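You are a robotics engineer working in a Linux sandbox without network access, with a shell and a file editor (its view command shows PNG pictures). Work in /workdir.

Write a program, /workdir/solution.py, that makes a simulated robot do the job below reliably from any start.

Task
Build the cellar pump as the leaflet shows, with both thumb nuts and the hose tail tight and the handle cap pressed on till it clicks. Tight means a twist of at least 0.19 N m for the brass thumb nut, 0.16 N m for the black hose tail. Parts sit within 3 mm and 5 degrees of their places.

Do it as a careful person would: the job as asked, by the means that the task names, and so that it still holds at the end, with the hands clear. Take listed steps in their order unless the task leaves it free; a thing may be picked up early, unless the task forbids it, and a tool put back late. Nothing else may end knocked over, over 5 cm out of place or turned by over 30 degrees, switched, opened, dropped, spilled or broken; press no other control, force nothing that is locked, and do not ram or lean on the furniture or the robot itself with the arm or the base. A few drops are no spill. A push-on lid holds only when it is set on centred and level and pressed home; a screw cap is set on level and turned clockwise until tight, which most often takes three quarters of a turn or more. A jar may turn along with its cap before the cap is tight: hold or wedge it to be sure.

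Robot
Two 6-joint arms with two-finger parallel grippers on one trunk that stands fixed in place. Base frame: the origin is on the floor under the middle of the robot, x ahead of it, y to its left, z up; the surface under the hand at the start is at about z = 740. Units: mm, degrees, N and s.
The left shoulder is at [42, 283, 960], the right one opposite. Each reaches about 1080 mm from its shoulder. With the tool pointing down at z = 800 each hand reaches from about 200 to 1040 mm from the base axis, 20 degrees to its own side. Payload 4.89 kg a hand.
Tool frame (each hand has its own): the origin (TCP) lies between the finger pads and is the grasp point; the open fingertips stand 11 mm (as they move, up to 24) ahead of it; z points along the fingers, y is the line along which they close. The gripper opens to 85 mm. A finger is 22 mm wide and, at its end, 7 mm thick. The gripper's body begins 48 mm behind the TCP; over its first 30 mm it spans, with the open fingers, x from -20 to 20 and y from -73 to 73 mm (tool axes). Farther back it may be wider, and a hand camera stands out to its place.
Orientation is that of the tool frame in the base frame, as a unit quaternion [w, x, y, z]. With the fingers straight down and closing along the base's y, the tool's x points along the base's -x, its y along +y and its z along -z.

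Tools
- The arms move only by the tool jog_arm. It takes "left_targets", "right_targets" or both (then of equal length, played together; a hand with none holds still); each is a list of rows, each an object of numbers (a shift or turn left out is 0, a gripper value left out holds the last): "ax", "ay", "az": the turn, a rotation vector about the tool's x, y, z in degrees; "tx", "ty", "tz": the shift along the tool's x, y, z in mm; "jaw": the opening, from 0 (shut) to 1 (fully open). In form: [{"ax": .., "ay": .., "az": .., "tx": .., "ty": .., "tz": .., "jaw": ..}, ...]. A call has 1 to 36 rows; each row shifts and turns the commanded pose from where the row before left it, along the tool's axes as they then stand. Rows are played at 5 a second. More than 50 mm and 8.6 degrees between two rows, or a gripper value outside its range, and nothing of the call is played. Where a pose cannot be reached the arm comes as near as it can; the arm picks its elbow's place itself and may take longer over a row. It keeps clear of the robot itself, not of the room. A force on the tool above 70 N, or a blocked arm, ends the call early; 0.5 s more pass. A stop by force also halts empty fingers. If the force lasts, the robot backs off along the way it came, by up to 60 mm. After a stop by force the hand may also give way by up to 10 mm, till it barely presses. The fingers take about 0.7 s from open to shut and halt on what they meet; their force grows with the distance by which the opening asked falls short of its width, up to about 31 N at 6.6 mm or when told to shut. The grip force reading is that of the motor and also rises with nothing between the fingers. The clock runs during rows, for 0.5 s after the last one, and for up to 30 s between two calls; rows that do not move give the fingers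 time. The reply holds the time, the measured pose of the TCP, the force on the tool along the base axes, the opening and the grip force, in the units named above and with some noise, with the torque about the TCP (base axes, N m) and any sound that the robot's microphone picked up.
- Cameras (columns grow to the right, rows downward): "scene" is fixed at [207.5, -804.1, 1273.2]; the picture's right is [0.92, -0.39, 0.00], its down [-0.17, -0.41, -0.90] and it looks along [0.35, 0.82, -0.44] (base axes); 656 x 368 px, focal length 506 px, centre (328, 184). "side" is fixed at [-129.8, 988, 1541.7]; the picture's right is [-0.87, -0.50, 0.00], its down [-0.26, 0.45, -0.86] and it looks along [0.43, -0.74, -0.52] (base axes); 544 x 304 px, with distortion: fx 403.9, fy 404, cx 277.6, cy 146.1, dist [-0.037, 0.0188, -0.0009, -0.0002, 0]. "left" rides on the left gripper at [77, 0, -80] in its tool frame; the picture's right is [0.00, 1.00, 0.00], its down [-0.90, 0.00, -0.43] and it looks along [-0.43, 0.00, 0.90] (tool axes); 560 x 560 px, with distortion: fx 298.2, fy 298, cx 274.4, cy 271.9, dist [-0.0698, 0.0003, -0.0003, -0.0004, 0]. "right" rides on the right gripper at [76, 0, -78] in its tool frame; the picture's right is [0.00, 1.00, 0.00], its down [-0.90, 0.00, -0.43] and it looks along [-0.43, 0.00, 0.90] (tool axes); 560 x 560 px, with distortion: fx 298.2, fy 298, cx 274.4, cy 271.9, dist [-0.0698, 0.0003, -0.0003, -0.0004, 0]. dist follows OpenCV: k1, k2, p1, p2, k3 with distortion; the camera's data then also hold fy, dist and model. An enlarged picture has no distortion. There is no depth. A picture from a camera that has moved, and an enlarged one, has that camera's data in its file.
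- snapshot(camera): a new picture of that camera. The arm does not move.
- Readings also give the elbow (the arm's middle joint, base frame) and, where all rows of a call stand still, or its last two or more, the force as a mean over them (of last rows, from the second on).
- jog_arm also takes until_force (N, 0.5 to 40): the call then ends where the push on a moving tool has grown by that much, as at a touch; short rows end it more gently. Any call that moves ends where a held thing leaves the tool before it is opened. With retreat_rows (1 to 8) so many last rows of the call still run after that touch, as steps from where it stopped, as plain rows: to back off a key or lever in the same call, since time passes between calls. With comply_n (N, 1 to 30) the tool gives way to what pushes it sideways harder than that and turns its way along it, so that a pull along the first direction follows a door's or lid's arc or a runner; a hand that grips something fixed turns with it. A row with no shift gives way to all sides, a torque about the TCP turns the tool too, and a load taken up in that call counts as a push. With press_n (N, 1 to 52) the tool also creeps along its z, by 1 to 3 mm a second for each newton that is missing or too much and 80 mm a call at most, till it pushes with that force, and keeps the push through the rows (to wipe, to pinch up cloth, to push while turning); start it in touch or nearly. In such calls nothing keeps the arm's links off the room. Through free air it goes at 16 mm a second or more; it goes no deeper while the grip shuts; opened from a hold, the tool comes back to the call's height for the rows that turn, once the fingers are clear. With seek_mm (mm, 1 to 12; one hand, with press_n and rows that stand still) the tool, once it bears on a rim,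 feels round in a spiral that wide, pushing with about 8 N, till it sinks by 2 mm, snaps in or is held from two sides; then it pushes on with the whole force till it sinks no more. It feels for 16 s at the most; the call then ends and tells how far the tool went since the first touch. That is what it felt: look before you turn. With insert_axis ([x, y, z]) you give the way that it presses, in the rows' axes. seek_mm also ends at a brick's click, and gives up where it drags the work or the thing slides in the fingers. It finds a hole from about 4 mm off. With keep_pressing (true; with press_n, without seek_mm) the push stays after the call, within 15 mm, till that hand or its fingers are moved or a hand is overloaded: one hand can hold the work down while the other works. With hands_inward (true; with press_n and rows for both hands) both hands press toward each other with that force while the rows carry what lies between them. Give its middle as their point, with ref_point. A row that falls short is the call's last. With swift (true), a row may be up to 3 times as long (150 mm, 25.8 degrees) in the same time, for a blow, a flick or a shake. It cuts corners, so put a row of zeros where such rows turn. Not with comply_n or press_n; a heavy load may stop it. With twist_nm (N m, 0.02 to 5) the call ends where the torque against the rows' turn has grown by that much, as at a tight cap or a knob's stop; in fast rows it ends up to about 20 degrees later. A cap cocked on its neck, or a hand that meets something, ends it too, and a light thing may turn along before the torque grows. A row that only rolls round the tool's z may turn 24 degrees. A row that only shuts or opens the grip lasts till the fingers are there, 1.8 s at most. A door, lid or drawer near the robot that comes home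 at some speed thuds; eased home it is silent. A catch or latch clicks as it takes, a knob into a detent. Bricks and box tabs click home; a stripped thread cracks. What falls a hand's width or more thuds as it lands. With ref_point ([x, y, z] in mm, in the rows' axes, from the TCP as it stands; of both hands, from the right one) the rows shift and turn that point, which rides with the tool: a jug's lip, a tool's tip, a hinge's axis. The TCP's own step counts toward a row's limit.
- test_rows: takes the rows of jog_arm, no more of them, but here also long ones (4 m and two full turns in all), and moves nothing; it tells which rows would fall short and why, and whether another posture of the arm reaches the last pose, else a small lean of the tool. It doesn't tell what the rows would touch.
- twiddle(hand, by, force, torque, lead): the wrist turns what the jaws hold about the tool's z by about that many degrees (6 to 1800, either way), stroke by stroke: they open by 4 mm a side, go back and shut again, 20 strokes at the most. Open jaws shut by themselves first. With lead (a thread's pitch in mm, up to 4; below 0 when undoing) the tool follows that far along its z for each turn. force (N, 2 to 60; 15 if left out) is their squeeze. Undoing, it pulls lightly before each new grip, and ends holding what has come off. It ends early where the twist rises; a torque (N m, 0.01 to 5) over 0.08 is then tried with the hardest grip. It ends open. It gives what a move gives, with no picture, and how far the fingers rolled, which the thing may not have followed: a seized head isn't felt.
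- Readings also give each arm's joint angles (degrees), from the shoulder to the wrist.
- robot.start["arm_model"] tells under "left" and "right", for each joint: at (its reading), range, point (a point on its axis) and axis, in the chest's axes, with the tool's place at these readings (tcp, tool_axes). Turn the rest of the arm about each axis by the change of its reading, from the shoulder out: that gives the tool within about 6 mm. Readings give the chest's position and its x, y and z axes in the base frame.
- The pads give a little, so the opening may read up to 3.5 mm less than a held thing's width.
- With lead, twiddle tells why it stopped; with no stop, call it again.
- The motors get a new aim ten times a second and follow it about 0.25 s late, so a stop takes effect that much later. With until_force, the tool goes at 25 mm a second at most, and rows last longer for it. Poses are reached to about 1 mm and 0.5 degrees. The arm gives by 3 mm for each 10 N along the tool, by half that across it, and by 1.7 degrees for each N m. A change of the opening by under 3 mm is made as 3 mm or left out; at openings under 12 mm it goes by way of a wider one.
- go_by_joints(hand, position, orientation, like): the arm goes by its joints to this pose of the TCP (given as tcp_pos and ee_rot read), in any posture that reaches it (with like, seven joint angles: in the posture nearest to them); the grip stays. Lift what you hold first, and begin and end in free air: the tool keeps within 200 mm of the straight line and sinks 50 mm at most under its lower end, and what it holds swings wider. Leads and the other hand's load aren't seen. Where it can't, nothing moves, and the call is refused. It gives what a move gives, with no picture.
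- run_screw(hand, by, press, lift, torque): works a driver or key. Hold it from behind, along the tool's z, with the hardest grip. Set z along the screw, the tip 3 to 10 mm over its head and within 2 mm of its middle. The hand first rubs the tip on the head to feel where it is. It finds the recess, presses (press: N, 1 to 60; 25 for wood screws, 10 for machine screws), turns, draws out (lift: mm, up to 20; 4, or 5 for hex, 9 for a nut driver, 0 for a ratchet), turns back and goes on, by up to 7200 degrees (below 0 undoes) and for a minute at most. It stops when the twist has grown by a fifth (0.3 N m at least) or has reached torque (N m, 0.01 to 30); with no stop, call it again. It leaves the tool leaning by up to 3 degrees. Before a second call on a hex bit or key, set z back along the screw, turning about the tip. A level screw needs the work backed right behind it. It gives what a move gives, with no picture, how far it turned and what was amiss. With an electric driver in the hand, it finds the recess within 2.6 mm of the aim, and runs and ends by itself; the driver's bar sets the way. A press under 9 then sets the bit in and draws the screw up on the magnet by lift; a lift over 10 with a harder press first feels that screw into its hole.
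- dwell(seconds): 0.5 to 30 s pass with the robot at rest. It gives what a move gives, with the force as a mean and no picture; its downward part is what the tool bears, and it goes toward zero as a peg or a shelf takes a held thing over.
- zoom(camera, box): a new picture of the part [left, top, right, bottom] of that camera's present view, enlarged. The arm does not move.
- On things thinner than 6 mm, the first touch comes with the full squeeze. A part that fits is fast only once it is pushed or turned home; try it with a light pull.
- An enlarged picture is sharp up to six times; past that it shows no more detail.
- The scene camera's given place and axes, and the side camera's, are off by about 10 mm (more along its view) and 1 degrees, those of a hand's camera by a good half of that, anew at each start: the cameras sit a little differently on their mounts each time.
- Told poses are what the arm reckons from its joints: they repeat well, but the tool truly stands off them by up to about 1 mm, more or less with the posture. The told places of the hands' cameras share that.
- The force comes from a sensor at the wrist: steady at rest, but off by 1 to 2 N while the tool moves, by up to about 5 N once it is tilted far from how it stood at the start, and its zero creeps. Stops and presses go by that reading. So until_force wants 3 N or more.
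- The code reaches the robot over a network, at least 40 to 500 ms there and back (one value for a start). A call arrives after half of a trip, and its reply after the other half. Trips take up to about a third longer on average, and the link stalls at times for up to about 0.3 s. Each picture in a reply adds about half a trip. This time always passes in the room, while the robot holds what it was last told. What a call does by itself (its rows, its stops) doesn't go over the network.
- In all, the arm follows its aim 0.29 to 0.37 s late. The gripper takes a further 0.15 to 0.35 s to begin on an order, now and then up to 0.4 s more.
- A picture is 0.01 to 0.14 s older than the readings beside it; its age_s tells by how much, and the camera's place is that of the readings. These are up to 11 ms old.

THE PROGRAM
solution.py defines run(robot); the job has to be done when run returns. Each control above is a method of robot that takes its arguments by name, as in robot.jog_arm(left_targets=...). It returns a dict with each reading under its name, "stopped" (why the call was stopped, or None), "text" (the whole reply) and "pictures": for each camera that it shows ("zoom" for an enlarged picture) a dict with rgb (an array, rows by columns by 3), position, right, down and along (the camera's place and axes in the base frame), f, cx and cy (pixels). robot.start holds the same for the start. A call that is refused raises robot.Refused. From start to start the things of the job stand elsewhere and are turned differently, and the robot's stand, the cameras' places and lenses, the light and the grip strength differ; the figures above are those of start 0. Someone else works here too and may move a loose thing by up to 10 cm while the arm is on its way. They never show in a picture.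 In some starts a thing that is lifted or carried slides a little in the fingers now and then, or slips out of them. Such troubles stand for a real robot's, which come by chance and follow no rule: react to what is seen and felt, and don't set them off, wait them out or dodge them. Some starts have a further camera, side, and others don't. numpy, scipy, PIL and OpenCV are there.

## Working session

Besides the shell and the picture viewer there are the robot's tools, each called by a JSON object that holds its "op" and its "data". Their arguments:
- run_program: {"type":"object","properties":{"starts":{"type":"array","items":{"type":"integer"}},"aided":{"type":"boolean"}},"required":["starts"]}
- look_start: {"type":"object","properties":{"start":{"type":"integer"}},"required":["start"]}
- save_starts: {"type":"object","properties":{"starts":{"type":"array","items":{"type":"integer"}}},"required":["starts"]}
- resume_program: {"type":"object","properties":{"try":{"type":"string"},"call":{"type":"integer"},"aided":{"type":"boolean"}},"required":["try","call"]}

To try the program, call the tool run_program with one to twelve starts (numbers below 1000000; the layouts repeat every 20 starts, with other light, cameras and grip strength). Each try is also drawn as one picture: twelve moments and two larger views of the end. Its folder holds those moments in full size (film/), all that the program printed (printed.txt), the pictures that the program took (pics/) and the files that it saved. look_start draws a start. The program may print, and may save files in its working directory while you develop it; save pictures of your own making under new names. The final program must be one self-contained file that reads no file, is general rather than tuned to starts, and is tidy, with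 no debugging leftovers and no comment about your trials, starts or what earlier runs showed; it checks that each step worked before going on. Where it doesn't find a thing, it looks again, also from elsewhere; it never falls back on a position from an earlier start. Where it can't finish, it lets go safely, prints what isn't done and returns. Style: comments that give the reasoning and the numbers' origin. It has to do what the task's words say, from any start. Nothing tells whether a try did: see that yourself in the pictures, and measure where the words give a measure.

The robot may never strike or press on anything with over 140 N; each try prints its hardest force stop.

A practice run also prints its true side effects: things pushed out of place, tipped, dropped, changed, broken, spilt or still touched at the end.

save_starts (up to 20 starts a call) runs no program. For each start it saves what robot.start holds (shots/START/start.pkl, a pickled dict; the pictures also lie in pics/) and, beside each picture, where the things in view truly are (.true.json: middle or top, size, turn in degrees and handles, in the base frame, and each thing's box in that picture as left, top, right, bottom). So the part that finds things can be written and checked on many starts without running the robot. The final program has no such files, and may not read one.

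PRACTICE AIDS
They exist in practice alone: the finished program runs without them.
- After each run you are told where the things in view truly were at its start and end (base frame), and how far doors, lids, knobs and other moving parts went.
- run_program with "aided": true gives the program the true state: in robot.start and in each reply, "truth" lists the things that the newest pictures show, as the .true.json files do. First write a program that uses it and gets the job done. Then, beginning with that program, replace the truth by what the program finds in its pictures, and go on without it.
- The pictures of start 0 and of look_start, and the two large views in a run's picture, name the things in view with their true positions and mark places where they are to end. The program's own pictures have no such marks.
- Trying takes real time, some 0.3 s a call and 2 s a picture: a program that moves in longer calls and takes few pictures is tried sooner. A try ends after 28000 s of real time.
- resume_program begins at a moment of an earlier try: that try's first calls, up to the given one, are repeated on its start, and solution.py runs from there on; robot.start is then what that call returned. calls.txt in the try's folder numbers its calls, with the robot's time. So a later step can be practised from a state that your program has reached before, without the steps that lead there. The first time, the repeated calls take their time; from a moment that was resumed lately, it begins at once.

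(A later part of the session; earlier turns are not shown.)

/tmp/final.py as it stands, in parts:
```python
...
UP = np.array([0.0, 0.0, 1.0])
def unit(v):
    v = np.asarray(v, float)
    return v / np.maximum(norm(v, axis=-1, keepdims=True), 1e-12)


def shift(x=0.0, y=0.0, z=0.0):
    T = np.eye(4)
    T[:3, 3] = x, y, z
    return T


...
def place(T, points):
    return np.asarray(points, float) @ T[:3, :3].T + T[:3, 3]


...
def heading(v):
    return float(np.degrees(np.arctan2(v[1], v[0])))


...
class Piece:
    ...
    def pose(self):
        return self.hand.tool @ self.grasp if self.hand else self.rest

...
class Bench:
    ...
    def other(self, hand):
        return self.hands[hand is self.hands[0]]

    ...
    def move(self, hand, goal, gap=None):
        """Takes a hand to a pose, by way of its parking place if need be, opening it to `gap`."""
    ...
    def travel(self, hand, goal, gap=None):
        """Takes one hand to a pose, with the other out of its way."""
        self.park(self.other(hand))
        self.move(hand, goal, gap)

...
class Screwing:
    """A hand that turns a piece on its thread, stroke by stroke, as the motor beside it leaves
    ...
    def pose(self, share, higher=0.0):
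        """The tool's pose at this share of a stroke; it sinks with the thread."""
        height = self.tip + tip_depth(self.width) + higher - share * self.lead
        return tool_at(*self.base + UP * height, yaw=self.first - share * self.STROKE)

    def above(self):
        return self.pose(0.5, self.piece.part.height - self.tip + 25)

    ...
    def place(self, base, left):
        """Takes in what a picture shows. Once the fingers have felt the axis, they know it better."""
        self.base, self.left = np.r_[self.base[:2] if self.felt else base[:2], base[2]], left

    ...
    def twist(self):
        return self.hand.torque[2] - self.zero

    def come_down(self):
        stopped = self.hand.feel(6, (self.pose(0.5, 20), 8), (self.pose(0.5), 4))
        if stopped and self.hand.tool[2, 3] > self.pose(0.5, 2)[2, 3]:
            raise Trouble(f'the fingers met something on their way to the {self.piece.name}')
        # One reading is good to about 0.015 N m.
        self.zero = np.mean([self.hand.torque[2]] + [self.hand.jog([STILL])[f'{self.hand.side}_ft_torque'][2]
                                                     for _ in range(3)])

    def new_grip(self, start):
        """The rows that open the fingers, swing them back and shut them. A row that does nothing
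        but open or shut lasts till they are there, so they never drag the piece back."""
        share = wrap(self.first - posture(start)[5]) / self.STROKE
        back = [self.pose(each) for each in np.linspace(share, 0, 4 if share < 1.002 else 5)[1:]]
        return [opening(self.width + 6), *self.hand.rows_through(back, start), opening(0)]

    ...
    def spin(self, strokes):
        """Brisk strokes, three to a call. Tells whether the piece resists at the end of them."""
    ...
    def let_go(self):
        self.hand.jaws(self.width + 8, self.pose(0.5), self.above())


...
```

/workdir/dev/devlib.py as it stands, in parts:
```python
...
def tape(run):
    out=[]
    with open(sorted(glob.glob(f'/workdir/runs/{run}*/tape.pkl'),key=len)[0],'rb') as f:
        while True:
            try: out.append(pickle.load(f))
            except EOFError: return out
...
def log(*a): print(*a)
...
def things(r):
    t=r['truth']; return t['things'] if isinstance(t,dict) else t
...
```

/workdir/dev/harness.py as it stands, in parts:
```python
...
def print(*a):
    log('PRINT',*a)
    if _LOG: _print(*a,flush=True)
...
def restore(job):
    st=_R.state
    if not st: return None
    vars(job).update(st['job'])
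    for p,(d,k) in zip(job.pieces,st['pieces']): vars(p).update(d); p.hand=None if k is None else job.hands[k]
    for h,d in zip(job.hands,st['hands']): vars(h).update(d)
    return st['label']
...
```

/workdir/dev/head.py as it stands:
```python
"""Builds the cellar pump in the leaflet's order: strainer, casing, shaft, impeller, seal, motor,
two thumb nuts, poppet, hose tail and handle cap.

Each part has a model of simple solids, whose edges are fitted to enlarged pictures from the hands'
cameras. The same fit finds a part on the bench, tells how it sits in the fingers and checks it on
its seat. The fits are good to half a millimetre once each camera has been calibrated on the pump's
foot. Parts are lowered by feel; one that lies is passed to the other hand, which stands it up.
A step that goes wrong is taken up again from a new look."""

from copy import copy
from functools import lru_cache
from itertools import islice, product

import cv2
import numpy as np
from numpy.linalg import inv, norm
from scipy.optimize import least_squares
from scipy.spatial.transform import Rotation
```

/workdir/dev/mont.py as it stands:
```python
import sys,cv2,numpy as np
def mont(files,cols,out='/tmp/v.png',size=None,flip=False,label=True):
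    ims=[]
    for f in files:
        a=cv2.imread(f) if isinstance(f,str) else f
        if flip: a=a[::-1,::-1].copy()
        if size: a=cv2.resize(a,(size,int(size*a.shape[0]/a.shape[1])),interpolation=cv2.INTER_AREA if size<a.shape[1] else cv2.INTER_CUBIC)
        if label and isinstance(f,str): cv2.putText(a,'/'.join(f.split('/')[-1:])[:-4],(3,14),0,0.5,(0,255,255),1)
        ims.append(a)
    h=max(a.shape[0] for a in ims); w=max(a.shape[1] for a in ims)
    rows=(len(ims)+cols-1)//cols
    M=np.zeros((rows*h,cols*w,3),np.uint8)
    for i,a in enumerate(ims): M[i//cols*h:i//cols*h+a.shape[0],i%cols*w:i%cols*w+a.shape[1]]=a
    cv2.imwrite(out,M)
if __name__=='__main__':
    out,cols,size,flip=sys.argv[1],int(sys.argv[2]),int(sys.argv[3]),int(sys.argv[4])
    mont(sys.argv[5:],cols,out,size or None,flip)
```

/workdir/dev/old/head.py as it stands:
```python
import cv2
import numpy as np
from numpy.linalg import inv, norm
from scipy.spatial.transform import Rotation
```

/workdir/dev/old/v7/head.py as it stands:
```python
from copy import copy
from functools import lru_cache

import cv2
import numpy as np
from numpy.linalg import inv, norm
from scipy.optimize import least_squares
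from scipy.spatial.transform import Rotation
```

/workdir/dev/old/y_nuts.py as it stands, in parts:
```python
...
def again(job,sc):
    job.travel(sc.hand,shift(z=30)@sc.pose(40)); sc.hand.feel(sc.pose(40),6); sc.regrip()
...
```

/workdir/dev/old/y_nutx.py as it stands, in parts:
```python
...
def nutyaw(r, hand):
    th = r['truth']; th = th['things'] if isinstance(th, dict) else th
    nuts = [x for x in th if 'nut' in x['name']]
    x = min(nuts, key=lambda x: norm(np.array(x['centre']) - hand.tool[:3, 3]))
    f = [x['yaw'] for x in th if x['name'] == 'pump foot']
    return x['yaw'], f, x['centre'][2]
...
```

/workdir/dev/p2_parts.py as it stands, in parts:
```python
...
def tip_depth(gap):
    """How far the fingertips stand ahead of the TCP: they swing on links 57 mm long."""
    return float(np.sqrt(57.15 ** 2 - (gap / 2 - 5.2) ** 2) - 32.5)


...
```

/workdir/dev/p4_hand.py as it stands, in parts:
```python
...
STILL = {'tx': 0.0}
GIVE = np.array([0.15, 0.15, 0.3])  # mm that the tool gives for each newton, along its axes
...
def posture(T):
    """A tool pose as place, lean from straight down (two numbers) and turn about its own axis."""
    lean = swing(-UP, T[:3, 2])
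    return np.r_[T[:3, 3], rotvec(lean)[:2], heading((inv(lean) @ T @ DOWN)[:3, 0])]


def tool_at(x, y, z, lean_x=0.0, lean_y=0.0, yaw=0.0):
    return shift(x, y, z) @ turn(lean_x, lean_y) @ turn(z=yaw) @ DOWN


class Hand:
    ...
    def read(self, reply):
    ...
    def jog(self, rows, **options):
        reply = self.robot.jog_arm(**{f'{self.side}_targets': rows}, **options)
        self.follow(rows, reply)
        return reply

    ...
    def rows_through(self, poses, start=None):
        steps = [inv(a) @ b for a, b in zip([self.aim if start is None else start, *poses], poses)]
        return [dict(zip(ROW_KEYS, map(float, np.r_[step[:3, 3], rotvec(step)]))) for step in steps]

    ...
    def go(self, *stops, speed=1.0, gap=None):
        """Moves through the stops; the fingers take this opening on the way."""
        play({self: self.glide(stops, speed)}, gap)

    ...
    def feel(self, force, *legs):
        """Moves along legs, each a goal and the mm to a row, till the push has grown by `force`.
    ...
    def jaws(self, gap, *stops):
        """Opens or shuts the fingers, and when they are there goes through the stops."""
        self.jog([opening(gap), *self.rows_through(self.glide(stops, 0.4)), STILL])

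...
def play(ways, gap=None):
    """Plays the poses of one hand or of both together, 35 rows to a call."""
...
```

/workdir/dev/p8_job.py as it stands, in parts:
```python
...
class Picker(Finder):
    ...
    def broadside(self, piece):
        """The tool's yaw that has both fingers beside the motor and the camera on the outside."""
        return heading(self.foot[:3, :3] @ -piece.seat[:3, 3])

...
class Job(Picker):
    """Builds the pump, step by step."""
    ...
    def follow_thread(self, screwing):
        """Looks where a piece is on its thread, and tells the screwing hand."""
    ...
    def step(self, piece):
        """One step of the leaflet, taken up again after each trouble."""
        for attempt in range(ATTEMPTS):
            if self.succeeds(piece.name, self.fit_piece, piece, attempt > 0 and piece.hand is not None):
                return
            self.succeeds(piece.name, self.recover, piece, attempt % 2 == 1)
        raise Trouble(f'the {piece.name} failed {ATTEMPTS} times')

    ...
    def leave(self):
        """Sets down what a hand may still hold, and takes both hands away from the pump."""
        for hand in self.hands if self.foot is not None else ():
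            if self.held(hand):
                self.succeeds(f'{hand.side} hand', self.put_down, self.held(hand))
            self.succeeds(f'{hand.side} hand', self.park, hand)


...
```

```bash
cd /workdir; cat > dev/y_hold.py <<'EOF'
# DEV: does holding the motor down let a weak grip turn the nut on?
def nutinfo(r, point):
    th = r['truth']; th = th['things'] if isinstance(th, dict) else th
    nuts = sorted([x for x in th if 'nut' in x['name']], key=lambda x: norm(np.array(x['centre']) - point))
    return [(x['yaw'], x['centre'][2]) for x in nuts], [x['yaw'] for x in th if x['name'] == 'pump foot']
def hold_down(job, hand, nut, force):
    away = -unit(job.foot[:3, :3] @ nut.seat[:3, 3] * [1, 1, 0])
    T = tool_at(0, 0, 0, *45 * np.cross(UP, away)[:2], heading(-away))
    T = shift(*place(job.foot, UP * 145) + 12 * away - place(T, (11, 0, tip_depth(0)))) @ T
    job.move(hand, shift(*40 * away + UP * 40) @ T, 1)
    hand.jaws(0)
    touched = hand.feel(4, (shift(z=6) @ T, 5), (shift(z=-6) @ T, 1.2))
    print('touch', touched, hand.tool[:3, 3] - T[:3, 3], hand.force)
    for k in range(3):
        want = np.array([0, 0, force * (0.6 if k == 0 else 1.0)]) - hand.force
        goal = hand.aim @ shift(*-GIVE * (want @ hand.aim[:3, :3]))
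        hand.jog(hand.rows_through([hand.aim @ shift(*(inv(hand.aim) @ goal)[:3, 3] * u) for u in (1/3, 2/3, 1)]) + [STILL] * 2)
        hand.aim = goal
        print('press', hand.tool[:3, 3] - T[:3, 3], hand.force, hand.torque)
    return shift(*40 * away + UP * 40) @ T, T
def run(robot):
    job = Job(robot); restore(job)
    piece = job.steps[8]
    hand = min(job.hands, key=lambda h: norm((h.tool - piece.rest)[:3, 3])); helper = job.other(hand)
    s = Screwing(hand, piece, job.broadside(piece))
    job.travel(hand, s.above(), s.width + 10); job.follow_thread(s); s.come_down()
    def note(*a):
        r = robot.last
        print(*a, 'yaw', round(posture(hand.tool)[5], 1), 'nut', nutinfo(r, hand.tool[:3, 3]), 'tq', round(s.twist(), 2), 'helper', r.get(f'{helper.side}_ft_force'), r['stopped'])
    def attempt(f, *a):
        try: return f(*a)
        except (Trouble, robot.Refused) as e: print('TROUBLE', e)
    note('start')
    for k in range(2):
        s.spin(3); note('free')
    hand.jaws(s.width + 6, s.pose(0.5))
    back, T = hold_down(job, helper, piece, 45); note('held')
    for k in range(4):
        attempt(s.spin, 3 if k else 1); note('pressed')
    print('probe', attempt(s.probe, 1)); note('probed')
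    hand.jaws(s.width + 6, s.pose(0.5))
    helper.go(shift(z=8) @ T, back, speed=0.2); note('released')
    s.spin(3); note('free')
    print('probe', attempt(s.probe, 1)); note('probed')
    def twiddle(by, torque):
        hand.jaws(s.width + 6, s.pose(0.5)); note('before')
        r = robot.twiddle(hand=hand.side, by=by, force=60, torque=torque, lead=1.0); hand.read(r); hand.aim = hand.tool; note('twiddle', by, torque)
    for tq in (0.19, 0.2, 0.21, 0.22, 0.24):
        attempt(twiddle, 40, tq)
    # the peak in a brisk stroke, by the stop on twist
    for tq in (0.19, 0.21, 0.23, 0.25):
        s.play(s.new_grip(hand.aim) + [STILL])
        hand.jog(hand.rows_through([s.pose(k / 4) for k in (1, 2, 3, 4)]) + [STILL], twist_nm=tq); note('brisk stop', tq)
    # try to undo
    for k in range(2):
        hand.jaws(s.width + 6, s.pose(0.5), s.pose(1)); hand.jaws(0)
        hand.jog(hand.rows_through([s.pose(u) for u in (2/3, 1/3, 0)]) + [STILL], swift=True); note('undo')
    s.let_go()
EOF
python3 dev/build.py resume 031_start111 8
```

```text
Traceback (most recent call last):
  File "/workdir/dev/build.py", line 20, in <module>
    else: s=dev(a)
            ~~~^^^
  File "/workdir/dev/build.py", line 14, in dev
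    if state and a[0]=='resume': print('resume at',os.path.basename(rundir(a[1])),'call',pickle.load(open(state,'rb'))['n'])
                                                                                                     ~~~~^^^^^^^^^^^^
FileNotFoundError: [Errno 2] No such file or directory: '/workdir/runs/031_start111/ck_8.pkl'
```

{"op": "resume_program", "data": {"try": "031_start111", "call": 425, "aided": true}}

```text
start 111: the program crashed; ended at 912 s after 0 calls; force stops 0; side effects: none; picture: runs/032_start111/film.png
truly, at the start (base frame, mm): slotted strainer ring middle [432.0, 133.0, 759.0], turned 139.0 degrees; yellow pump casing middle [595.0, 295.0, 774.0], turned -74.0 degrees; white ceramic shaft middle [495.0, -195.0, 785.0], turned -90.0 degrees; red impeller middle [581.0, -267.0, 773.0], turned -50.0 degrees; blue sealing ring middle [693.0, 105.0, 765.0], turned -90.0 degrees; pump motor middle [685.0, -317.0, 796.0], turned -88.0 degrees; green valve poppet middle [486.0, -235.0, 766.0], turned 83.0 degrees; brass thumb nut middle [582.0, 83.0, 760.0], turned 162.0 degrees; brass thumb nut middle [691.0, -8.0, 760.0], turned 119.0 degrees; black hose tail middle [488.0, -464.0, 757.0], turned -128.0 degrees; yellow handle cap middle [667.0, -136.0, 774.0], turned 88.0 degrees; pump foot middle [560.0, -45.0, 791.0], turned -90.0 degrees; pump work board middle [600.0, -45.0, 759.0], turned -90.0 degrees; pump leaflet middle [872.0, -45.0, 873.0], turned -90.0 degrees
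truly, at the end (base frame, mm): slotted strainer ring middle [559.0, -45.0, 772.0], turned 171.0 degrees; yellow pump casing middle [536.0, -44.0, 804.0], turned -91.0 degrees; white ceramic shaft middle [559.0, -45.0, 799.0], turned -78.0 degrees; red impeller middle [560.0, -45.0, 807.0], turned -47.0 degrees; blue sealing ring middle [560.0, -45.0, 805.0], turned -143.0 degrees; pump motor middle [560.0, -45.0, 853.0], turned -91.0 degrees; green valve poppet middle [486.0, -235.0, 766.0], turned 83.0 degrees; brass thumb nut middle [559.0, -111.0, 822.0], turned 39.0 degrees; brass thumb nut middle [560.0, 21.0, 824.0], turned 158.0 degrees; black hose tail middle [488.0, -464.0, 757.0], turned -128.0 degrees; yellow handle cap middle [667.0, -136.0, 774.0], turned 88.0 degrees; pump foot middle [559.0, -45.0, 791.0], turned -91.0 degrees; pump work board middle [600.0, -45.0, 759.0], turned -90.0 degrees; pump leaflet middle [872.0, -45.0, 873.0], turned -90.0 degrees
sim 0 cpu 0 calls 0
Traceback (most recent call last):
  File "solution.py", line 2110, in run
    try: _run(_R)
         ~~~~^^^^
  File "solution.py", line 2018, in run
    job = Job(robot)
  File "solution.py", line 1244, in __init__
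    super().__init__(robot)
    ~~~~~~~~~~~~~~~~^^^^^^^
  File "solution.py", line 2093, in _init2
    global _JOB; _init(s,robot); _JOB=s
                 ~~~~~^^^^^^^^^
  File "solution.py", line 977, in __init__
    self.hands = [Hand(robot, 'right'), Hand(robot, 'left')]
                  ~~~~^^^^^^^^^^^^^^^^
  File "solution.py", line 699, in __init__
    self.lens = robot.start['pictures'][side]
                ~~~~~~~~~~~~~~~~~~~~~~~^^^^^^
KeyError: 'right'
```

```bash
cd /workdir/dev; ls ../runs/031_start111; cat > x/nutyaw.py <<'EOF'
from devlib import *
import os
for run in sys.argv[1:]:
    t=tape(run)
    lg=open(glob.glob(f'/workdir/runs/{run}*/log.txt')[0]).read().split('\n')
    cks=[(int(l.split()[0][1:]),l.split()[4]) for l in lg if '#### checkpoint' in l]
    try: n0=[n for n,k in cks if k=='7'][0]
    except IndexError: continue
    out=[];prev=None
    for n in range(n0,len(t)):
        r=t[n][2]
        if 'truth' not in r: continue
        th=things(r)
        nuts=sorted([x for x in th if 'nut' in x['name']],key=lambda x:x['centre'][1])
        if len(nuts)<2: continue
        cur=[x['yaw'] for x in nuts]
        mark=[k for m,k in cks if m==n]
        if mark or n==len(t)-1: out.append(f"ck{mark}@{n}:{cur}")
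    print(run,' '.join(out))
EOF
python3 -c "import sys; sys.argv=['x']+'026_start54 026_start55 026_start57 026_start58 027_start40 027_start41 027_start42 027_start43 027_start45 027_start49 027_start51 027_start53 028_start44 028_start46 028_start48 028_start50 028_start52 028_start56 028_start59 028_start70 028_start76 028_start77 028_start79'.split(); exec(open('x/nutyaw.py').read())"
```

```text
calls.txt
ck_0.pkl
ck_1.pkl
ck_10.pkl
ck_11.pkl
ck_2.pkl
ck_3.pkl
ck_4.pkl
ck_5.pkl
ck_6.pkl
ck_7.pkl
ck_9.pkl
film
film.png
log.txt
pics
printed.txt
solution.py
states.pkl
tape.pkl
026_start54 ck['7']@221:[-129.0, -175.0] ck['6']@238:[-129.0, -42.0] ck['9']@252:[-129.0, -42.0] ck['10']@303:[-131.0, -40.0] ck['11']@316:[-131.0, -40.0] ck[]@317:[-131.0, -40.0]
026_start55 ck['7']@213:[-177.0, 41.0] ck['6']@222:[-177.0, -168.0] ck['9']@236:[-177.0, -168.0] ck['10']@284:[-177.0, -167.0] ck['11']@298:[-177.0, -167.0] ck[]@299:[-177.0, -167.0]
026_start57 ck['7']@197:[-90.0, -69.0] ck['6']@208:[-88.0, 40.0] ck['9']@222:[-88.0, 40.0] ck['10']@331:[-88.0, 40.0] ck['11']@345:[-88.0, 40.0] ck[]@346:[-88.0, 40.0]
026_start58 ck['7']@216:[-93.0, 71.0] ck['6']@254:[-92.0, -138.0] ck['9']@268:[-92.0, -138.0] ck['10']@319:[-92.0, -138.0] ck['11']@334:[-92.0, -138.0] ck[]@335:[-92.0, -138.0]
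027_start40 ck['7']@213:[-44.0, 151.0] ck['6']@228:[-44.0, -48.0] ck['9']@243:[-44.0, -48.0] ck['10']@299:[-44.0, -46.0] ck['11']@315:[-44.0, -46.0] ck[]@316:[-44.0, -46.0]
027_start41 ck['7']@208:[-84.0, -143.0] ck['6']@234:[-84.0, 55.0] ck['9']@248:[-84.0, 55.0] ck['10']@301:[-84.0, 55.0] ck['11']@315:[-84.0, 55.0] ck[]@316:[-84.0, 55.0]
027_start42 ck['7']@236:[46.0, -99.0] ck['6']@329:[47.0, 99.0] ck['9']@345:[47.0, 99.0] ck['10']@398:[47.0, 100.0] ck['11']@415:[47.0, 100.0] ck[]@416:[47.0, 100.0]
027_start43 ck['7']@220:[68.0, 110.0] ck['6']@237:[69.0, -54.0] ck['9']@251:[69.0, -54.0] ck['10']@307:[68.0, -54.0] ck['11']@322:[68.0, -54.0] ck[]@323:[68.0, -54.0]
027_start45 ck['7']@260:[-80.0, 103.0] ck['6']@270:[-79.0, -140.0] ck['9']@287:[-79.0, -140.0] ck['10']@356:[-80.0, -140.0] ck['11']@376:[-80.0, -140.0] ck[]@378:[-80.0, -140.0]
027_start49 ck['7']@250:[84.0, -23.0] ck['6']@309:[86.0, 136.0] ck['9']@324:[86.0, 136.0] ck['10']@375:[86.0, 136.0] ck['11']@392:[86.0, 136.0] ck[]@393:[86.0, 136.0]
027_start51 ck['7']@209:[74.0, -86.0] ck['6']@228:[76.0, 63.0] ck['9']@242:[76.0, 63.0] ck['10']@295:[76.0, 63.0] ck['11']@309:[76.0, 63.0] ck[]@310:[76.0, 63.0]
027_start53 ck['7']@196:[-132.0, -137.0] ck['6']@210:[-131.0, -32.0] ck['9']@223:[-131.0, -32.0] ck['10']@273:[-131.0, -32.0] ck['11']@287:[-131.0, -32.0] ck[]@288:[-131.0, -32.0]
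028_start44 ck['7']@254:[160.0, -13.0] ck['6']@290:[160.0, -146.0] ck['9']@303:[160.0, -146.0] ck['10']@353:[160.0, -146.0] ck['11']@367:[160.0, -146.0] ck[]@368:[160.0, -146.0]
028_start46 ck['7']@199:[-50.0, -41.0] ck['6']@217:[-49.0, 126.0] ck['9']@233:[-49.0, 126.0] ck['10']@287:[-49.0, 126.0] ck['11']@318:[-49.0, 126.0] ck[]@319:[-49.0, 126.0]
028_start48 ck['7']@386:[64.0, 153.0] ck['6']@414:[64.0, 15.0] ck['9']@429:[64.0, 15.0] ck['10']@477:[65.0, 15.0] ck['11']@494:[65.0, 15.0] ck[]@495:[65.0, 15.0]
028_start50 ck['7']@301:[11.0, 7.0] ck['6']@322:[21.0, 7.0] ck['9']@352:[21.0, 7.0] ck['10']@401:[21.0, 7.0] ck['11']@420:[21.0, 7.0] ck[]@421:[21.0, 7.0]
028_start52 ck['7']@225:[136.0, 15.0] ck['6']@239:[136.0, -96.0] ck['9']@250:[136.0, -96.0] ck['10']@298:[136.0, -95.0] ck['11']@312:[136.0, -95.0] ck[]@313:[136.0, -95.0]
028_start56 ck['7']@252:[-143.0, 130.0] ck['6']@376:[-142.0, -64.0] ck['9']@389:[-142.0, -64.0] ck['10']@444:[-142.0, -64.0] ck['11']@462:[-142.0, -64.0] ck[]@463:[-142.0, -64.0]
028_start59 ck['7']@244:[-132.0, -74.0] ck['6']@303:[-132.0, 151.0] ck['9']@319:[-132.0, 151.0] ck['10']@372:[-132.0, 151.0] ck['11']@386:[-132.0, 151.0] ck[]@387:[-132.0, 151.0]
028_start70 ck['7']@311:[-115.0, 170.0] ck['6']@385:[-115.0, 36.0] ck['9']@427:[-115.0, 36.0] ck['10']@478:[-115.0, 37.0] ck['11']@492:[-115.0, 37.0] ck[]@493:[-115.0, 37.0]
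028_start76 ck['7']@217:[-124.0, 68.0] ck['6']@253:[-123.0, -133.0] ck['9']@267:[-123.0, -133.0] ck['10']@324:[-123.0, -132.0] ck['11']@339:[-123.0, -132.0] ck[]@340:[-123.0, -132.0]
028_start77 ck['7']@213:[-176.0, 124.0] ck['6']@231:[-176.0, -27.0] ck['9']@247:[-176.0, -27.0] ck['10']@311:[-176.0, -27.0] ck['11']@325:[-176.0, -27.0] ck[]@326:[-176.0, -27.0]
028_start79 ck['7']@226:[-117.0, -171.0] ck['6']@242:[-117.0, 88.0] ck['9']@255:[-117.0, 88.0] ck['10']@309:[-117.0, 88.0] ck['11']@325:[-117.0, 88.0] ck[]@326:[-117.0, 88.0]
```

```bash
cd /workdir; python3 dev/build.py resume 031_start111 6
```

```text
resume at 031_start111 call 425
2172 lines
```

{"op": "resume_program", "data": {"try": "031_start111", "call": 425, "aided": true}}

```text
start 111: the program ran to its end; ended at 1162 s after 80 calls; force stops 0; side effects: none; picture: runs/033_start111/film.png
truly, at the start (base frame, mm): slotted strainer ring middle [432.0, 133.0, 759.0], turned 139.0 degrees; yellow pump casing middle [595.0, 295.0, 774.0], turned -74.0 degrees; white ceramic shaft middle [495.0, -195.0, 785.0], turned -90.0 degrees; red impeller middle [581.0, -267.0, 773.0], turned -50.0 degrees; blue sealing ring middle [693.0, 105.0, 765.0], turned -90.0 degrees; pump motor middle [685.0, -317.0, 796.0], turned -88.0 degrees; green valve poppet middle [486.0, -235.0, 766.0], turned 83.0 degrees; brass thumb nut middle [582.0, 83.0, 760.0], turned 162.0 degrees; brass thumb nut middle [691.0, -8.0, 760.0], turned 119.0 degrees; black hose tail middle [488.0, -464.0, 757.0], turned -128.0 degrees; yellow handle cap middle [667.0, -136.0, 774.0], turned 88.0 degrees; pump foot middle [560.0, -45.0, 791.0], turned -90.0 degrees; pump work board middle [600.0, -45.0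, 759.0], turned -90.0 degrees; pump leaflet middle [872.0, -45.0, 873.0], turned -90.0 degrees
truly, at the end (base frame, mm): slotted strainer ring middle [559.0, -44.0, 772.0], turned 171.0 degrees; yellow pump casing middle [536.0, -44.0, 804.0], turned -91.0 degrees; pump motor middle [560.0, -45.0, 853.0], turned -91.0 degrees; green valve poppet middle [486.0, -235.0, 766.0], turned 83.0 degrees; brass thumb nut middle [559.0, -110.0, 822.0], turned 39.0 degrees; brass thumb nut middle [560.0, 22.0, 824.0], turned 117.0 degrees; black hose tail middle [488.0, -464.0, 757.0], turned -128.0 degrees; yellow handle cap middle [667.0, -136.0, 774.0], turned 88.0 degrees; pump foot middle [559.0, -44.0, 791.0], turned -91.0 degrees; pump work board middle [600.0, -45.0, 759.0], turned -90.0 degrees; pump leaflet middle [872.0, -45.0, 873.0], turned -90.0 degrees
t ([(129.0, 824.0), (39.0, 822.0)], [-91.0]) tq 0.27 helper [-1.0, -3.9, 36.4] None
pressed yaw -128.6 nut ([(129.0, 824.0), (39.0, 822.0)], [-91.0]) tq 0.23 helper [-1.3, -3.9, 36.3] None
probe 0.23
probed yaw -97.5 nut ([(129.0, 824.0), (39.0, 822.0)], [-91.0]) tq 0.23 helper [-1.6, -4.2, 36.9] None
released yaw -90.4 nut ([(129.0, 824.0), (39.0, 822.0)], [-91.0]) tq 0.0 helper [-0.7, 0.9, 2.2] None
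free yaw -128.6 nut ([(128.0, 824.0), (39.0, 822.0)], [-91.0]) tq 0.19 helper [-1.0, 0.9, 2.3] None
probe 0.21000000000000002
probed yaw -97.7 nut ([(122.0, 824.0), (39.0, 822.0)], [-91.0]) tq 0.07 helper [-0.7, 0.8, 2.2] None
before yaw -90.3 nut ([(122.0, 824.0), (39.0, 822.0)], [-91.0]) tq 0.01 helper [-0.9, 0.9, 2.2] None
twiddle 40 0.19 yaw -104.7 nut ([(122.0, 824.0), (39.0, 822.0)], [-91.0]) tq 0.01 helper [-1.0, 0.8, 2.4] the twist at the wrist rose to the torque asked for
before yaw -90.3 nut ([(122.0, 824.0), (39.0, 822.0)], [-91.0]) tq -0.01 helper [-1.2, 0.9, 2.2] None
twiddle 40 0.2 yaw -105.0 nut ([(122.0, 824.0), (39.0, 822.0)], [-91.0]) tq 0.02 helper [-1.1, 0.8, 2.4] the twist at the wrist rose to the torque asked for
before yaw -90.5 nut ([(122.0, 824.0), (39.0, 822.0)], [-91.0]) tq 0.02 helper [-1.1, 0.8, 2.3] None
twiddle 40 0.21 yaw -106.7 nut ([(121.0, 824.0), (39.0, 822.0)], [-91.0]) tq 0.01 helper [-1.0, 0.8, 2.4] the twist at the wrist rose to the torque asked for
before yaw -90.0 nut ([(121.0, 824.0), (39.0, 822.0)], [-91.0]) tq 0.0 helper [-0.9, 0.7, 2.2] None
twiddle 40 0.22 yaw -137.3 nut ([(119.0, 824.0), (39.0, 822.0)], [-91.0]) tq 0.01 helper [-0.8, 0.6, 2.3] None
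before yaw -90.6 nut ([(119.0, 824.0), (39.0, 822.0)], [-91.0]) tq 0.01 helper [-1.0, 0.7, 2.1] None
twiddle 40 0.24 yaw -132.7 nut ([(117.0, 824.0), (39.0, 822.0)], [-91.0]) tq 0.01 helper [-0.6, 0.8, 2.1] None
brisk stop 0.19 yaw -128.8 nut ([(116.0, 824.0), (39.0, 822.0)], [-91.0]) tq 0.09 helper [-0.8, 0.8, 2.3] None
brisk stop 0.21 yaw -128.6 nut ([(115.0, 824.0), (39.0, 822.0)], [-91.0]) tq 0.09 helper [-0.7, 0.8, 2.0] None
brisk stop 0.23 yaw -128.6 nut ([(114.0, 824.0), (39.0, 822.0)], [-91.0]) tq 0.08 helper [-0.8, 0.6, 1.9] None
brisk stop 0.25 yaw -128.4 nut ([(113.0, 824.0), (39.0, 822.0)], [-91.0]) tq 0.06 helper [-0.7, 0.6, 2.2] None
undo yaw -51.6 nut ([(115.0, 824.0), (39.0, 822.0)], [-91.0]) tq -0.02 helper [-1.1, 0.4, 2.0] None
undo yaw -51.7 nut ([(117.0, 824.0), (39.0, 822.0)], [-91.0]) tq 0.07 helper [-0.8, 0.7, 2.1] None
sim 1162 cpu 1 calls 505
```

```bash
cd /workdir; cat runs/033_start111/printed.txt | head -16; grep -E "probe |spun" runs/033_start111/log.txt | cut -c1-100
```

```text
start yaw -90.3 nut ([(158.0, 824.0), (39.0, 822.0)], [-91.0]) tq 0.0 helper [-0.3, 0.5, 0.7] None
free yaw -128.4 nut ([(157.0, 824.0), (39.0, 822.0)], [-91.0]) tq 0.17 helper [-0.1, 0.3, 0.8] None
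free yaw -128.4 nut ([(156.0, 824.0), (39.0, 822.0)], [-91.0]) tq 0.12 helper [-0.3, 0.6, 0.7] None
touch True [ 0.17  0.53 -1.74] [-1.5  0.6  3.2]
press [ 0.17  0.53 -1.84] [-1.6 -4.6 15. ] [-0.27 -0.07 -0.18]
press [ 0.17  0.43 -2.04] [-7.1 -8.6 32.6] [-0.22  0.04 -0.13]
press [-0.03  0.33 -2.04] [-1.9 -5.7 36.5] [-0.13 -0.07 -0.03]
held yaw -90.1 nut ([(156.0, 824.0), (39.0, 822.0)], [-91.0]) tq 0.02 helper [-1.9, -5.7, 36.5] None
pressed yaw -128.3 nut ([(129.0, 824.0), (39.0, 822.0)], [-91.0]) tq 0.25 helper [-1.0, -4.6, 36.1] None
pressed yaw -128.4 nut ([(129.0, 824.0), (39.0, 822.0)], [-91.0]) tq 0.26 helper [-1.2, -4.8, 36.2] None
pressed yaw -128.3 nut ([(129.0, 824.0), (39.0, 822.0)], [-91.0]) tq 0.27 helper [-1.0, -3.9, 36.4] None
pressed yaw -128.6 nut ([(129.0, 824.0), (39.0, 822.0)], [-91.0]) tq 0.23 helper [-1.3, -3.9, 36.3] None
probe 0.23
probed yaw -97.5 nut ([(129.0, 824.0), (39.0, 822.0)], [-91.0]) tq 0.23 helper [-1.6, -4.2, 36.9] None
released yaw -90.4 nut ([(129.0, 824.0), (39.0, 822.0)], [-91.0]) tq 0.0 helper [-0.7, 0.9, 2.2] None
free yaw -128.6 nut ([(128.0, 824.0), (39.0, 822.0)], [-91.0]) tq 0.19 helper [-1.0, 0.9, 2.3] None
#432 929s   spun [559.5  21.5 845.1] [3.3 0.  0.3] 0.17 25.1
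#433 937s   spun [559.7  21.7 845.2] [1.1 0.3 0.9] 0.12 25.1
#441 957s   spun [559.3  21.4 845.3] [ 2.8 -0.5  0.2] 0.25 25.1
#442 966s   spun [559.1  21.3 845.1] [-1.   0.6  2.3] 0.26 25.1
#443 974s   spun [559.1  21.5 845.4] [ 1.9 -0.7  0. ] 0.27 25.1
#444 983s   spun [559.2  21.4 845. ] [-1.9 -0.4  0.4] 0.23 25.1
#446 986s   probe 4 0.1 [1.5 0.8 1.6]
#447 988s   probe 8 0.07 [2.2 1.2 2.2]
#448 988s   probe 12 0.09 [1.3 3.8 0.2]
#449 990s   probe 16 0.24 [2.  2.1 0.3]
#450 990s   probe 18 0.22 [1.8 2.6 0.3]
#451 991s   probe 20 0.23 [2.7 0.7 0.4]
#452 992s   probe 22 0.19 [1.9 2.1 0.3]
#453 993s   probe 24 0.17 [2.  1.  0.6]
#454 994s   probe 26 0.16 [2.7 1.3 0.6]
#455 995s   probe 28 0.2 [2.8 0.3 0.3]
#456 996s   probe 30 0.12 [1.8 2.3 0.6]
#457 997s   probe 34 0.11 [2.7 0.7 0.5]
#458 998s   probe 38 0.07 [2.4 0.3 1.6]
#459 999s   probe 42 0.06 [3.  0.8 0.3]
#460 1000s   probe 46 0.23 [1.2 1.8 0.4]
#460 1000s PRINT probe 0.23
#463 1013s   spun [559.4  21.9 844. ] [-2.7  0.1  0.5] 0.19 25.1
#465 1017s   probe 4 0.12 [0.5 0.4 0.3]
#466 1018s   probe 8 0.05 [ 0.6 -0.8  0.3]
#467 1019s   probe 12 0.04 [ 0.  -0.2  2.6]
#468 1020s   probe 16 0.17 [0.1 0.  0.5]
#469 1021s   probe 18 0.18 [0.1 0.  0.8]
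#470 1022s   probe 20 0.2 [2.9 1.  0.4]
#471 1023s   probe 22 0.22 [0.1 0.4 0.6]
#472 1024s   probe 24 0.17 [ 0.3 -0.1  0.5]
#473 1025s   probe 26 0.15 [-1.   2.3  0.7]
#474 1026s   probe 28 0.17 [ 0.5 -0.6  0.4]
#475 1027s   probe 30 0.16 [0.3 0.1 0.2]
#476 1028s   probe 32 0.16 [0.2 0.2 0.6]
#477 1029s   probe 34 0.12 [0.1 0.1 0.4]
#478 1030s   probe 38 0.09 [0.  0.1 0.5]
#479 1031s   probe 42 0.08 [-0.1  0.2  0.5]
#480 1032s   probe 46 0.07 [0.3 0.2 0.3]
#480 1032s PRINT probe 0.21
```

```bash
cd /workdir; mv dev/y_hold.py dev/old/y_hold.py
cat > dev/y_rest.py <<'EOF'
# DEV: does the nut move in the later steps?
def nutinfo(r):
    th = r['truth']; th = th['things'] if isinstance(th, dict) else th
    return [(x['yaw'], x['centre'][2]) for x in sorted([x for x in th if 'nut' in x['name']], key=lambda x: x['centre'][1])]
def run(robot):
    job = Job(robot); restore(job)
    for piece in job.steps[9:]:
        job.step(piece); print(piece.name, nutinfo(robot.last))
    job.leave(); print('end', nutinfo(robot.last))
EOF
python3 dev/build.py resume 031_start111 6
```

```text
resume at 031_start111 call 425
2123 lines
```

{"op": "resume_program", "data": {"try": "031_start111", "call": 425, "aided": true}}

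```text
start 111: the program ran to its end; ended at 1112 s after 81 calls; force stops 0; side effects: none; picture: runs/034_start111/film.png
truly, at the start (base frame, mm): slotted strainer ring middle [432.0, 133.0, 759.0], turned 139.0 degrees; yellow pump casing middle [595.0, 295.0, 774.0], turned -74.0 degrees; white ceramic shaft middle [495.0, -195.0, 785.0], turned -90.0 degrees; red impeller middle [581.0, -267.0, 773.0], turned -50.0 degrees; blue sealing ring middle [693.0, 105.0, 765.0], turned -90.0 degrees; pump motor middle [685.0, -317.0, 796.0], turned -88.0 degrees; green valve poppet middle [486.0, -235.0, 766.0], turned 83.0 degrees; brass thumb nut middle [582.0, 83.0, 760.0], turned 162.0 degrees; brass thumb nut middle [691.0, -8.0, 760.0], turned 119.0 degrees; black hose tail middle [488.0, -464.0, 757.0], turned -128.0 degrees; yellow handle cap middle [667.0, -136.0, 774.0], turned 88.0 degrees; pump foot middle [560.0, -45.0, 791.0], turned -90.0 degrees; pump work board middle [600.0, -45.0, 759.0], turned -90.0 degrees; pump leaflet middle [872.0, -45.0, 873.0], turned -90.0 degrees
truly, at the end (base frame, mm): slotted strainer ring middle [560.0, -44.0, 772.0], turned 171.0 degrees; yellow pump casing middle [536.0, -44.0, 804.0], turned -91.0 degrees; pump motor middle [559.0, -45.0, 853.0], turned -90.0 degrees; green valve poppet middle [492.0, -43.0, 828.0], turned 11.0 degrees; brass thumb nut middle [560.0, 21.0, 824.0], turned -177.0 degrees; black hose tail middle [491.0, -44.0, 842.0], turned 80.0 degrees; yellow handle cap middle [559.0, -46.0, 911.0], turned -91.0 degrees
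valve poppet [(39.0, 822.0), (160.0, 824.0)]
hose tail [(39.0, 822.0), (-180.0, 824.0)]
handle cap [(39.0, 822.0), (-177.0, 824.0)]
end [(39.0, 822.0), (-177.0, 824.0)]
sim 1111 cpu 17 calls 506
```

```bash
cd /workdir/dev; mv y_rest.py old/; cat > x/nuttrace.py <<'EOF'
from devlib import *
for run in sys.argv[1:]:
    t=tape(run)
    lg=open(glob.glob(f'/workdir/runs/{run}*/log.txt')[0]).read().split('\n')
    cks=[(int(l.split()[0][1:]),l.split()[4]) for l in lg if '#### checkpoint' in l]
    n6=[n for n,k in cks if k=='6']; n7=[n for n,k in cks if k=='7'][0]
    print('==',run)
    for which,(a,b) in enumerate(((n6[0],n7),(n7,n6[1]))):
        out=[];prev=None
        for l in lg:
            w=l.split()
            if len(w)>3 and w[2] in('spun','probe') and a<int(w[0][1:])<=b:
                n=int(w[0][1:]); r=t[n][2]
                side=max(('left','right'),key=lambda s:-r[s+'_finger_gap'] if s+'_finger_gap' in r else -999)
                nuts=[x for x in things(r) if 'nut' in x['name']]
                x=min(nuts,key=lambda x:norm(np.array(x['centre'])-r[side+'_tcp_pos']))
                tq=float(w[4]) if w[2]=='probe' else float(w[-2])
                d=0 if prev is None else (prev-x['yaw']+5)%360-5; prev=x['yaw']
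                out.append((('S' if w[2]=='spun' else '')+f'{tq*100:.0f}'+(f'[{d:.0f}]' if d else ''),tq,w[2]))
        k=next((i for i,o in enumerate(out) if o[1]>0.05),0)
        print('  ',' '.join(o[0] for o in out[max(0,k-1):]),'z',x['centre'][2])
EOF
python3 -c "import sys; sys.argv=['x']+'028_start70 028_start56 028_start44 027_start49 027_start42 028_start59 026_start58 028_start50 028_start79 026_start55 027_start53 028_start46'.split(); exec(open('x/nuttrace.py').read())"
```

```text
== 028_start70
   S-0[2] 16 12[1] 13 11 8 2 6 19 18[1] 24[1] 21 10[1] 14 14[1] 10 5 S10[1] 11 17[1] 15 15 13 13[1] 11 8 5 -1 13 15 20[1] 24 17[1] 10 12 S12[1] 4 16 19[1] 18 17[1] 16 15 15[1] 15 12 6 7 -3 17 20 22[1] 20[1] S19[1] 4 -5 16 18 18[1] 21 17[1] 15 14 15 13 7 6 -0 2 16 S12[1] 7 1 -6 16 20 17[1] 16 15 16[1] 14 12 11 6 -5 9 S5 7 7 -0 7 21 28[1] z 823.0
   S5 S9[7] 0[-1] 9[1] 6[1] 15[1] 15[1] 18[1] 16[1] 14 12[1] 14 10[1] 7 5 -2 7[1] S-2[2] S-5[3] 11 12[1] 8 5 -6 10 15[1] 14[1] 19[1] 16[1] 16[1] 19[1] 12[1] 12 12[1] 14 12[1] S6[3] 9 22 17[1] 19[1] 15[1] 14[1] 14 13[1] 12 13 12 8[1] 7 0 8 16 21[1] S12[2] 5 4 0 17[1] 14 23[1] 23[1] z 823.0
== 028_start56
   S4[225] S6[45] S7[3] 19[1] 18[1] 15[1] 15[1] 10 14[1] 12 10 5 -4 12 20[1] 20[2] 17[1] 16[1] 15 S14[2] 2 8 16 19[1] 19[1] 22[1] 20 18 15[1] 16 14 3 3 -3 4 15 S17[1] 8 5 0 17 23[1] 23 z 822.0
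   S16 7 4 3 13[1] 18[1] 22[1] 15[2] 16[1] 19[1] 18[2] 15[1] 16[1] 14[1] 16[1] 14[1] 14 13[1] 15[1] 9 S11[6] 4 14[1] 16[1] 19[1] 19[1] 19[1] 19[1] 16[1] 14[1] 17[1] 14[1] 16 12 10[1] 7 4 10 S-1[2] S-3[2] 13 13 8 9[1] 3 8 19 18[1] 19[1] 18[1] 19[1] 16[1] 17[1] 16 15[1] 11 11 S8[5] 9 19[1] 22[1] 21[1] 20[1] 19 18[1] 16[1] 14 15 13 10 6 -0 13 15[1] 17 12[1] S16[3] 8 3 -1 14 16[1] 18[1] 19[1] 14[1] 19 17[1] 18 18 14[1] 14 12 9 2 S6[1] 16[1] 11 12 9 6 10 15[1] 12[1] 19 19[1] 17 15[1] 17 12 11 z 824.0
== 028_start44
   S3[224] S6[232] S6[77] S1[216] S19[215] 15[1] 15 10 10 21[1] 21[1] 27[1] 23[2] 24[1] 23[2] 22[1] 28[1] 21[1] 23[1] 23[1] 22 21[1] 18 17[1] 16 S14[4] 19 21[1] 27[1] 24[1] 27[1] 23 16[1] 21[1] 20 21[1] 21 18 16[1] 14 12 10 3 23 28[1] 26[1] z 822.0
   S16 1[1] 11 19[1] 25[1] 21 19[1] 17 18[1] 14 17[1] 14 11 11 7 11 17[1] S13[2] 13[1] 9 6 4 18 21[1] 25 25[1] z 823.0
== 027_start49
   S-1[224] S7[77] S6[229] S22[208] 12 21[1] 18[1] 24[1] 22[1] 22[2] 18[1] 22[1] 21[1] 20[1] 18[1] 22[1] 18[1] 17 17 16[1] 18 16 12 12 10 S6[3] S6[2] 22[1] 24 21[1] 9 16 9 7 -7 20 27[1] 29 z 822.0
   S4[4] S11[5] 20[1] 25[1] 17[2] 18[1] 17[1] 20[1] 14[1] 14[1] 15[1] 14 14[1] 14[1] 12 11[1] 10 -1 15 11[1] 21[1] S7[4] 10 11 5[1] 4 15 18[1] 17[1] 21[2] 25[1] 20[1] 20[1] 15[1] 15[1] 14[1] 17 14[1] 12 12[1] S12[3] 15 14 17[1] 24[1] 20[1] z 824.0
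== 027_start42
   S4[197] S14[3] 20[1] 27[1] 21[1] 12[1] 20 20[1] 18 17 14[1] 15 12 1 3 16 23 22[1] 28[1] z 823.0
   S7 S11[58] 5 1 6 14[1] 11[1] 20[2] 15[2] 17 15[1] 15 14[1] 14 12 8[1] 5 -4 S-1[1] S1[1] S0[1] 22 16[1] 15 13 8 6[1] 0 1 9 24 21[1] 19 19[1] 14 14 13 10[1] S8[1] 21 21[1] 20 19[1] 19 11 13[1] 6 7 -1 5 12 21[1] 21 18[1] 16 S17[1] 0 15 18 22[1] 21 21[1] 18 19 16[1] 13 10 7 -1 9 18 18[1] 21 S24[1] 4 -5 11 19[1] 24 z 823.0
== 028_start59
   S-3[215] S9[225] 10[1] 7 3 6 12[2] 15[3] 15[2] 13[1] 14[2] 15[2] 19[1] 15[2] 16[2] 19[2] 22[2] 21[2] 22[1] S-4[10] S4[3] 20 17[1] 13 12[1] 10 3 -3 11 19[1] 21[1] 23[1] 18[1] 12 17[1] 16 13 S9[2] 13 18[1] 24 25[1] z 822.0
   S15 12 23[1] 26[1] 23 21[1] 25[1] 21 18 18[1] 15 12 11 7 -3 15[1] 21 23[1] 26 S23[3] 10 3 6 18 21 26[1] 21[1] 18 18[1] 14 15 15 12 11[1] 5 -4 14 S-2[1] S-4[1] 17 15[1] 12 10 5 3 17 21 24[1] z 823.0
== 026_start58
   S-1[217] S10[77] 29[1] z 823.0
   S13 0[-1] 15[1] 14 13[1] 13[2] 10[1] 21[2] 19[2] 13[2] 20[2] 18[1] 19[1] 20[2] 19[1] 20[1] 19[1] 17[1] 18[1] 16 13[1] S23[6] -4 17 21[1] 15[1] 24[1] 28[1] z 823.0
== 028_start50
   S-1[231] S7[225] S25[176] S35[11] z 824.0
   S4 S10[-1] 7 -2 -19 5 24 26 29 z 822.0
== 028_start79
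   S-4[221] S6[231] S16[64] 19[1] 17 12 7 -5 17 21 28[1] 35[1] z 822.0
   S19 S-2[37] S2[2] S9[1] 30 27[1] z 823.0
== 026_start55
   S1[76] S21[214] 14[1] 7 18[1] 21[1] 22[1] 20[2] 23[2] 25[1] 31[2] z 823.0
   S26 z 823.0
== 027_start53
   S1[217] S26[125] z 822.0
   S13 S13[128] 37[1] 29[1] z 824.0
== 028_start46
   S1[230] S27[170] z 822.0
   S24 17[1] 12 10 14 15[1] 21 24[1] 32[2] z 824.0
```

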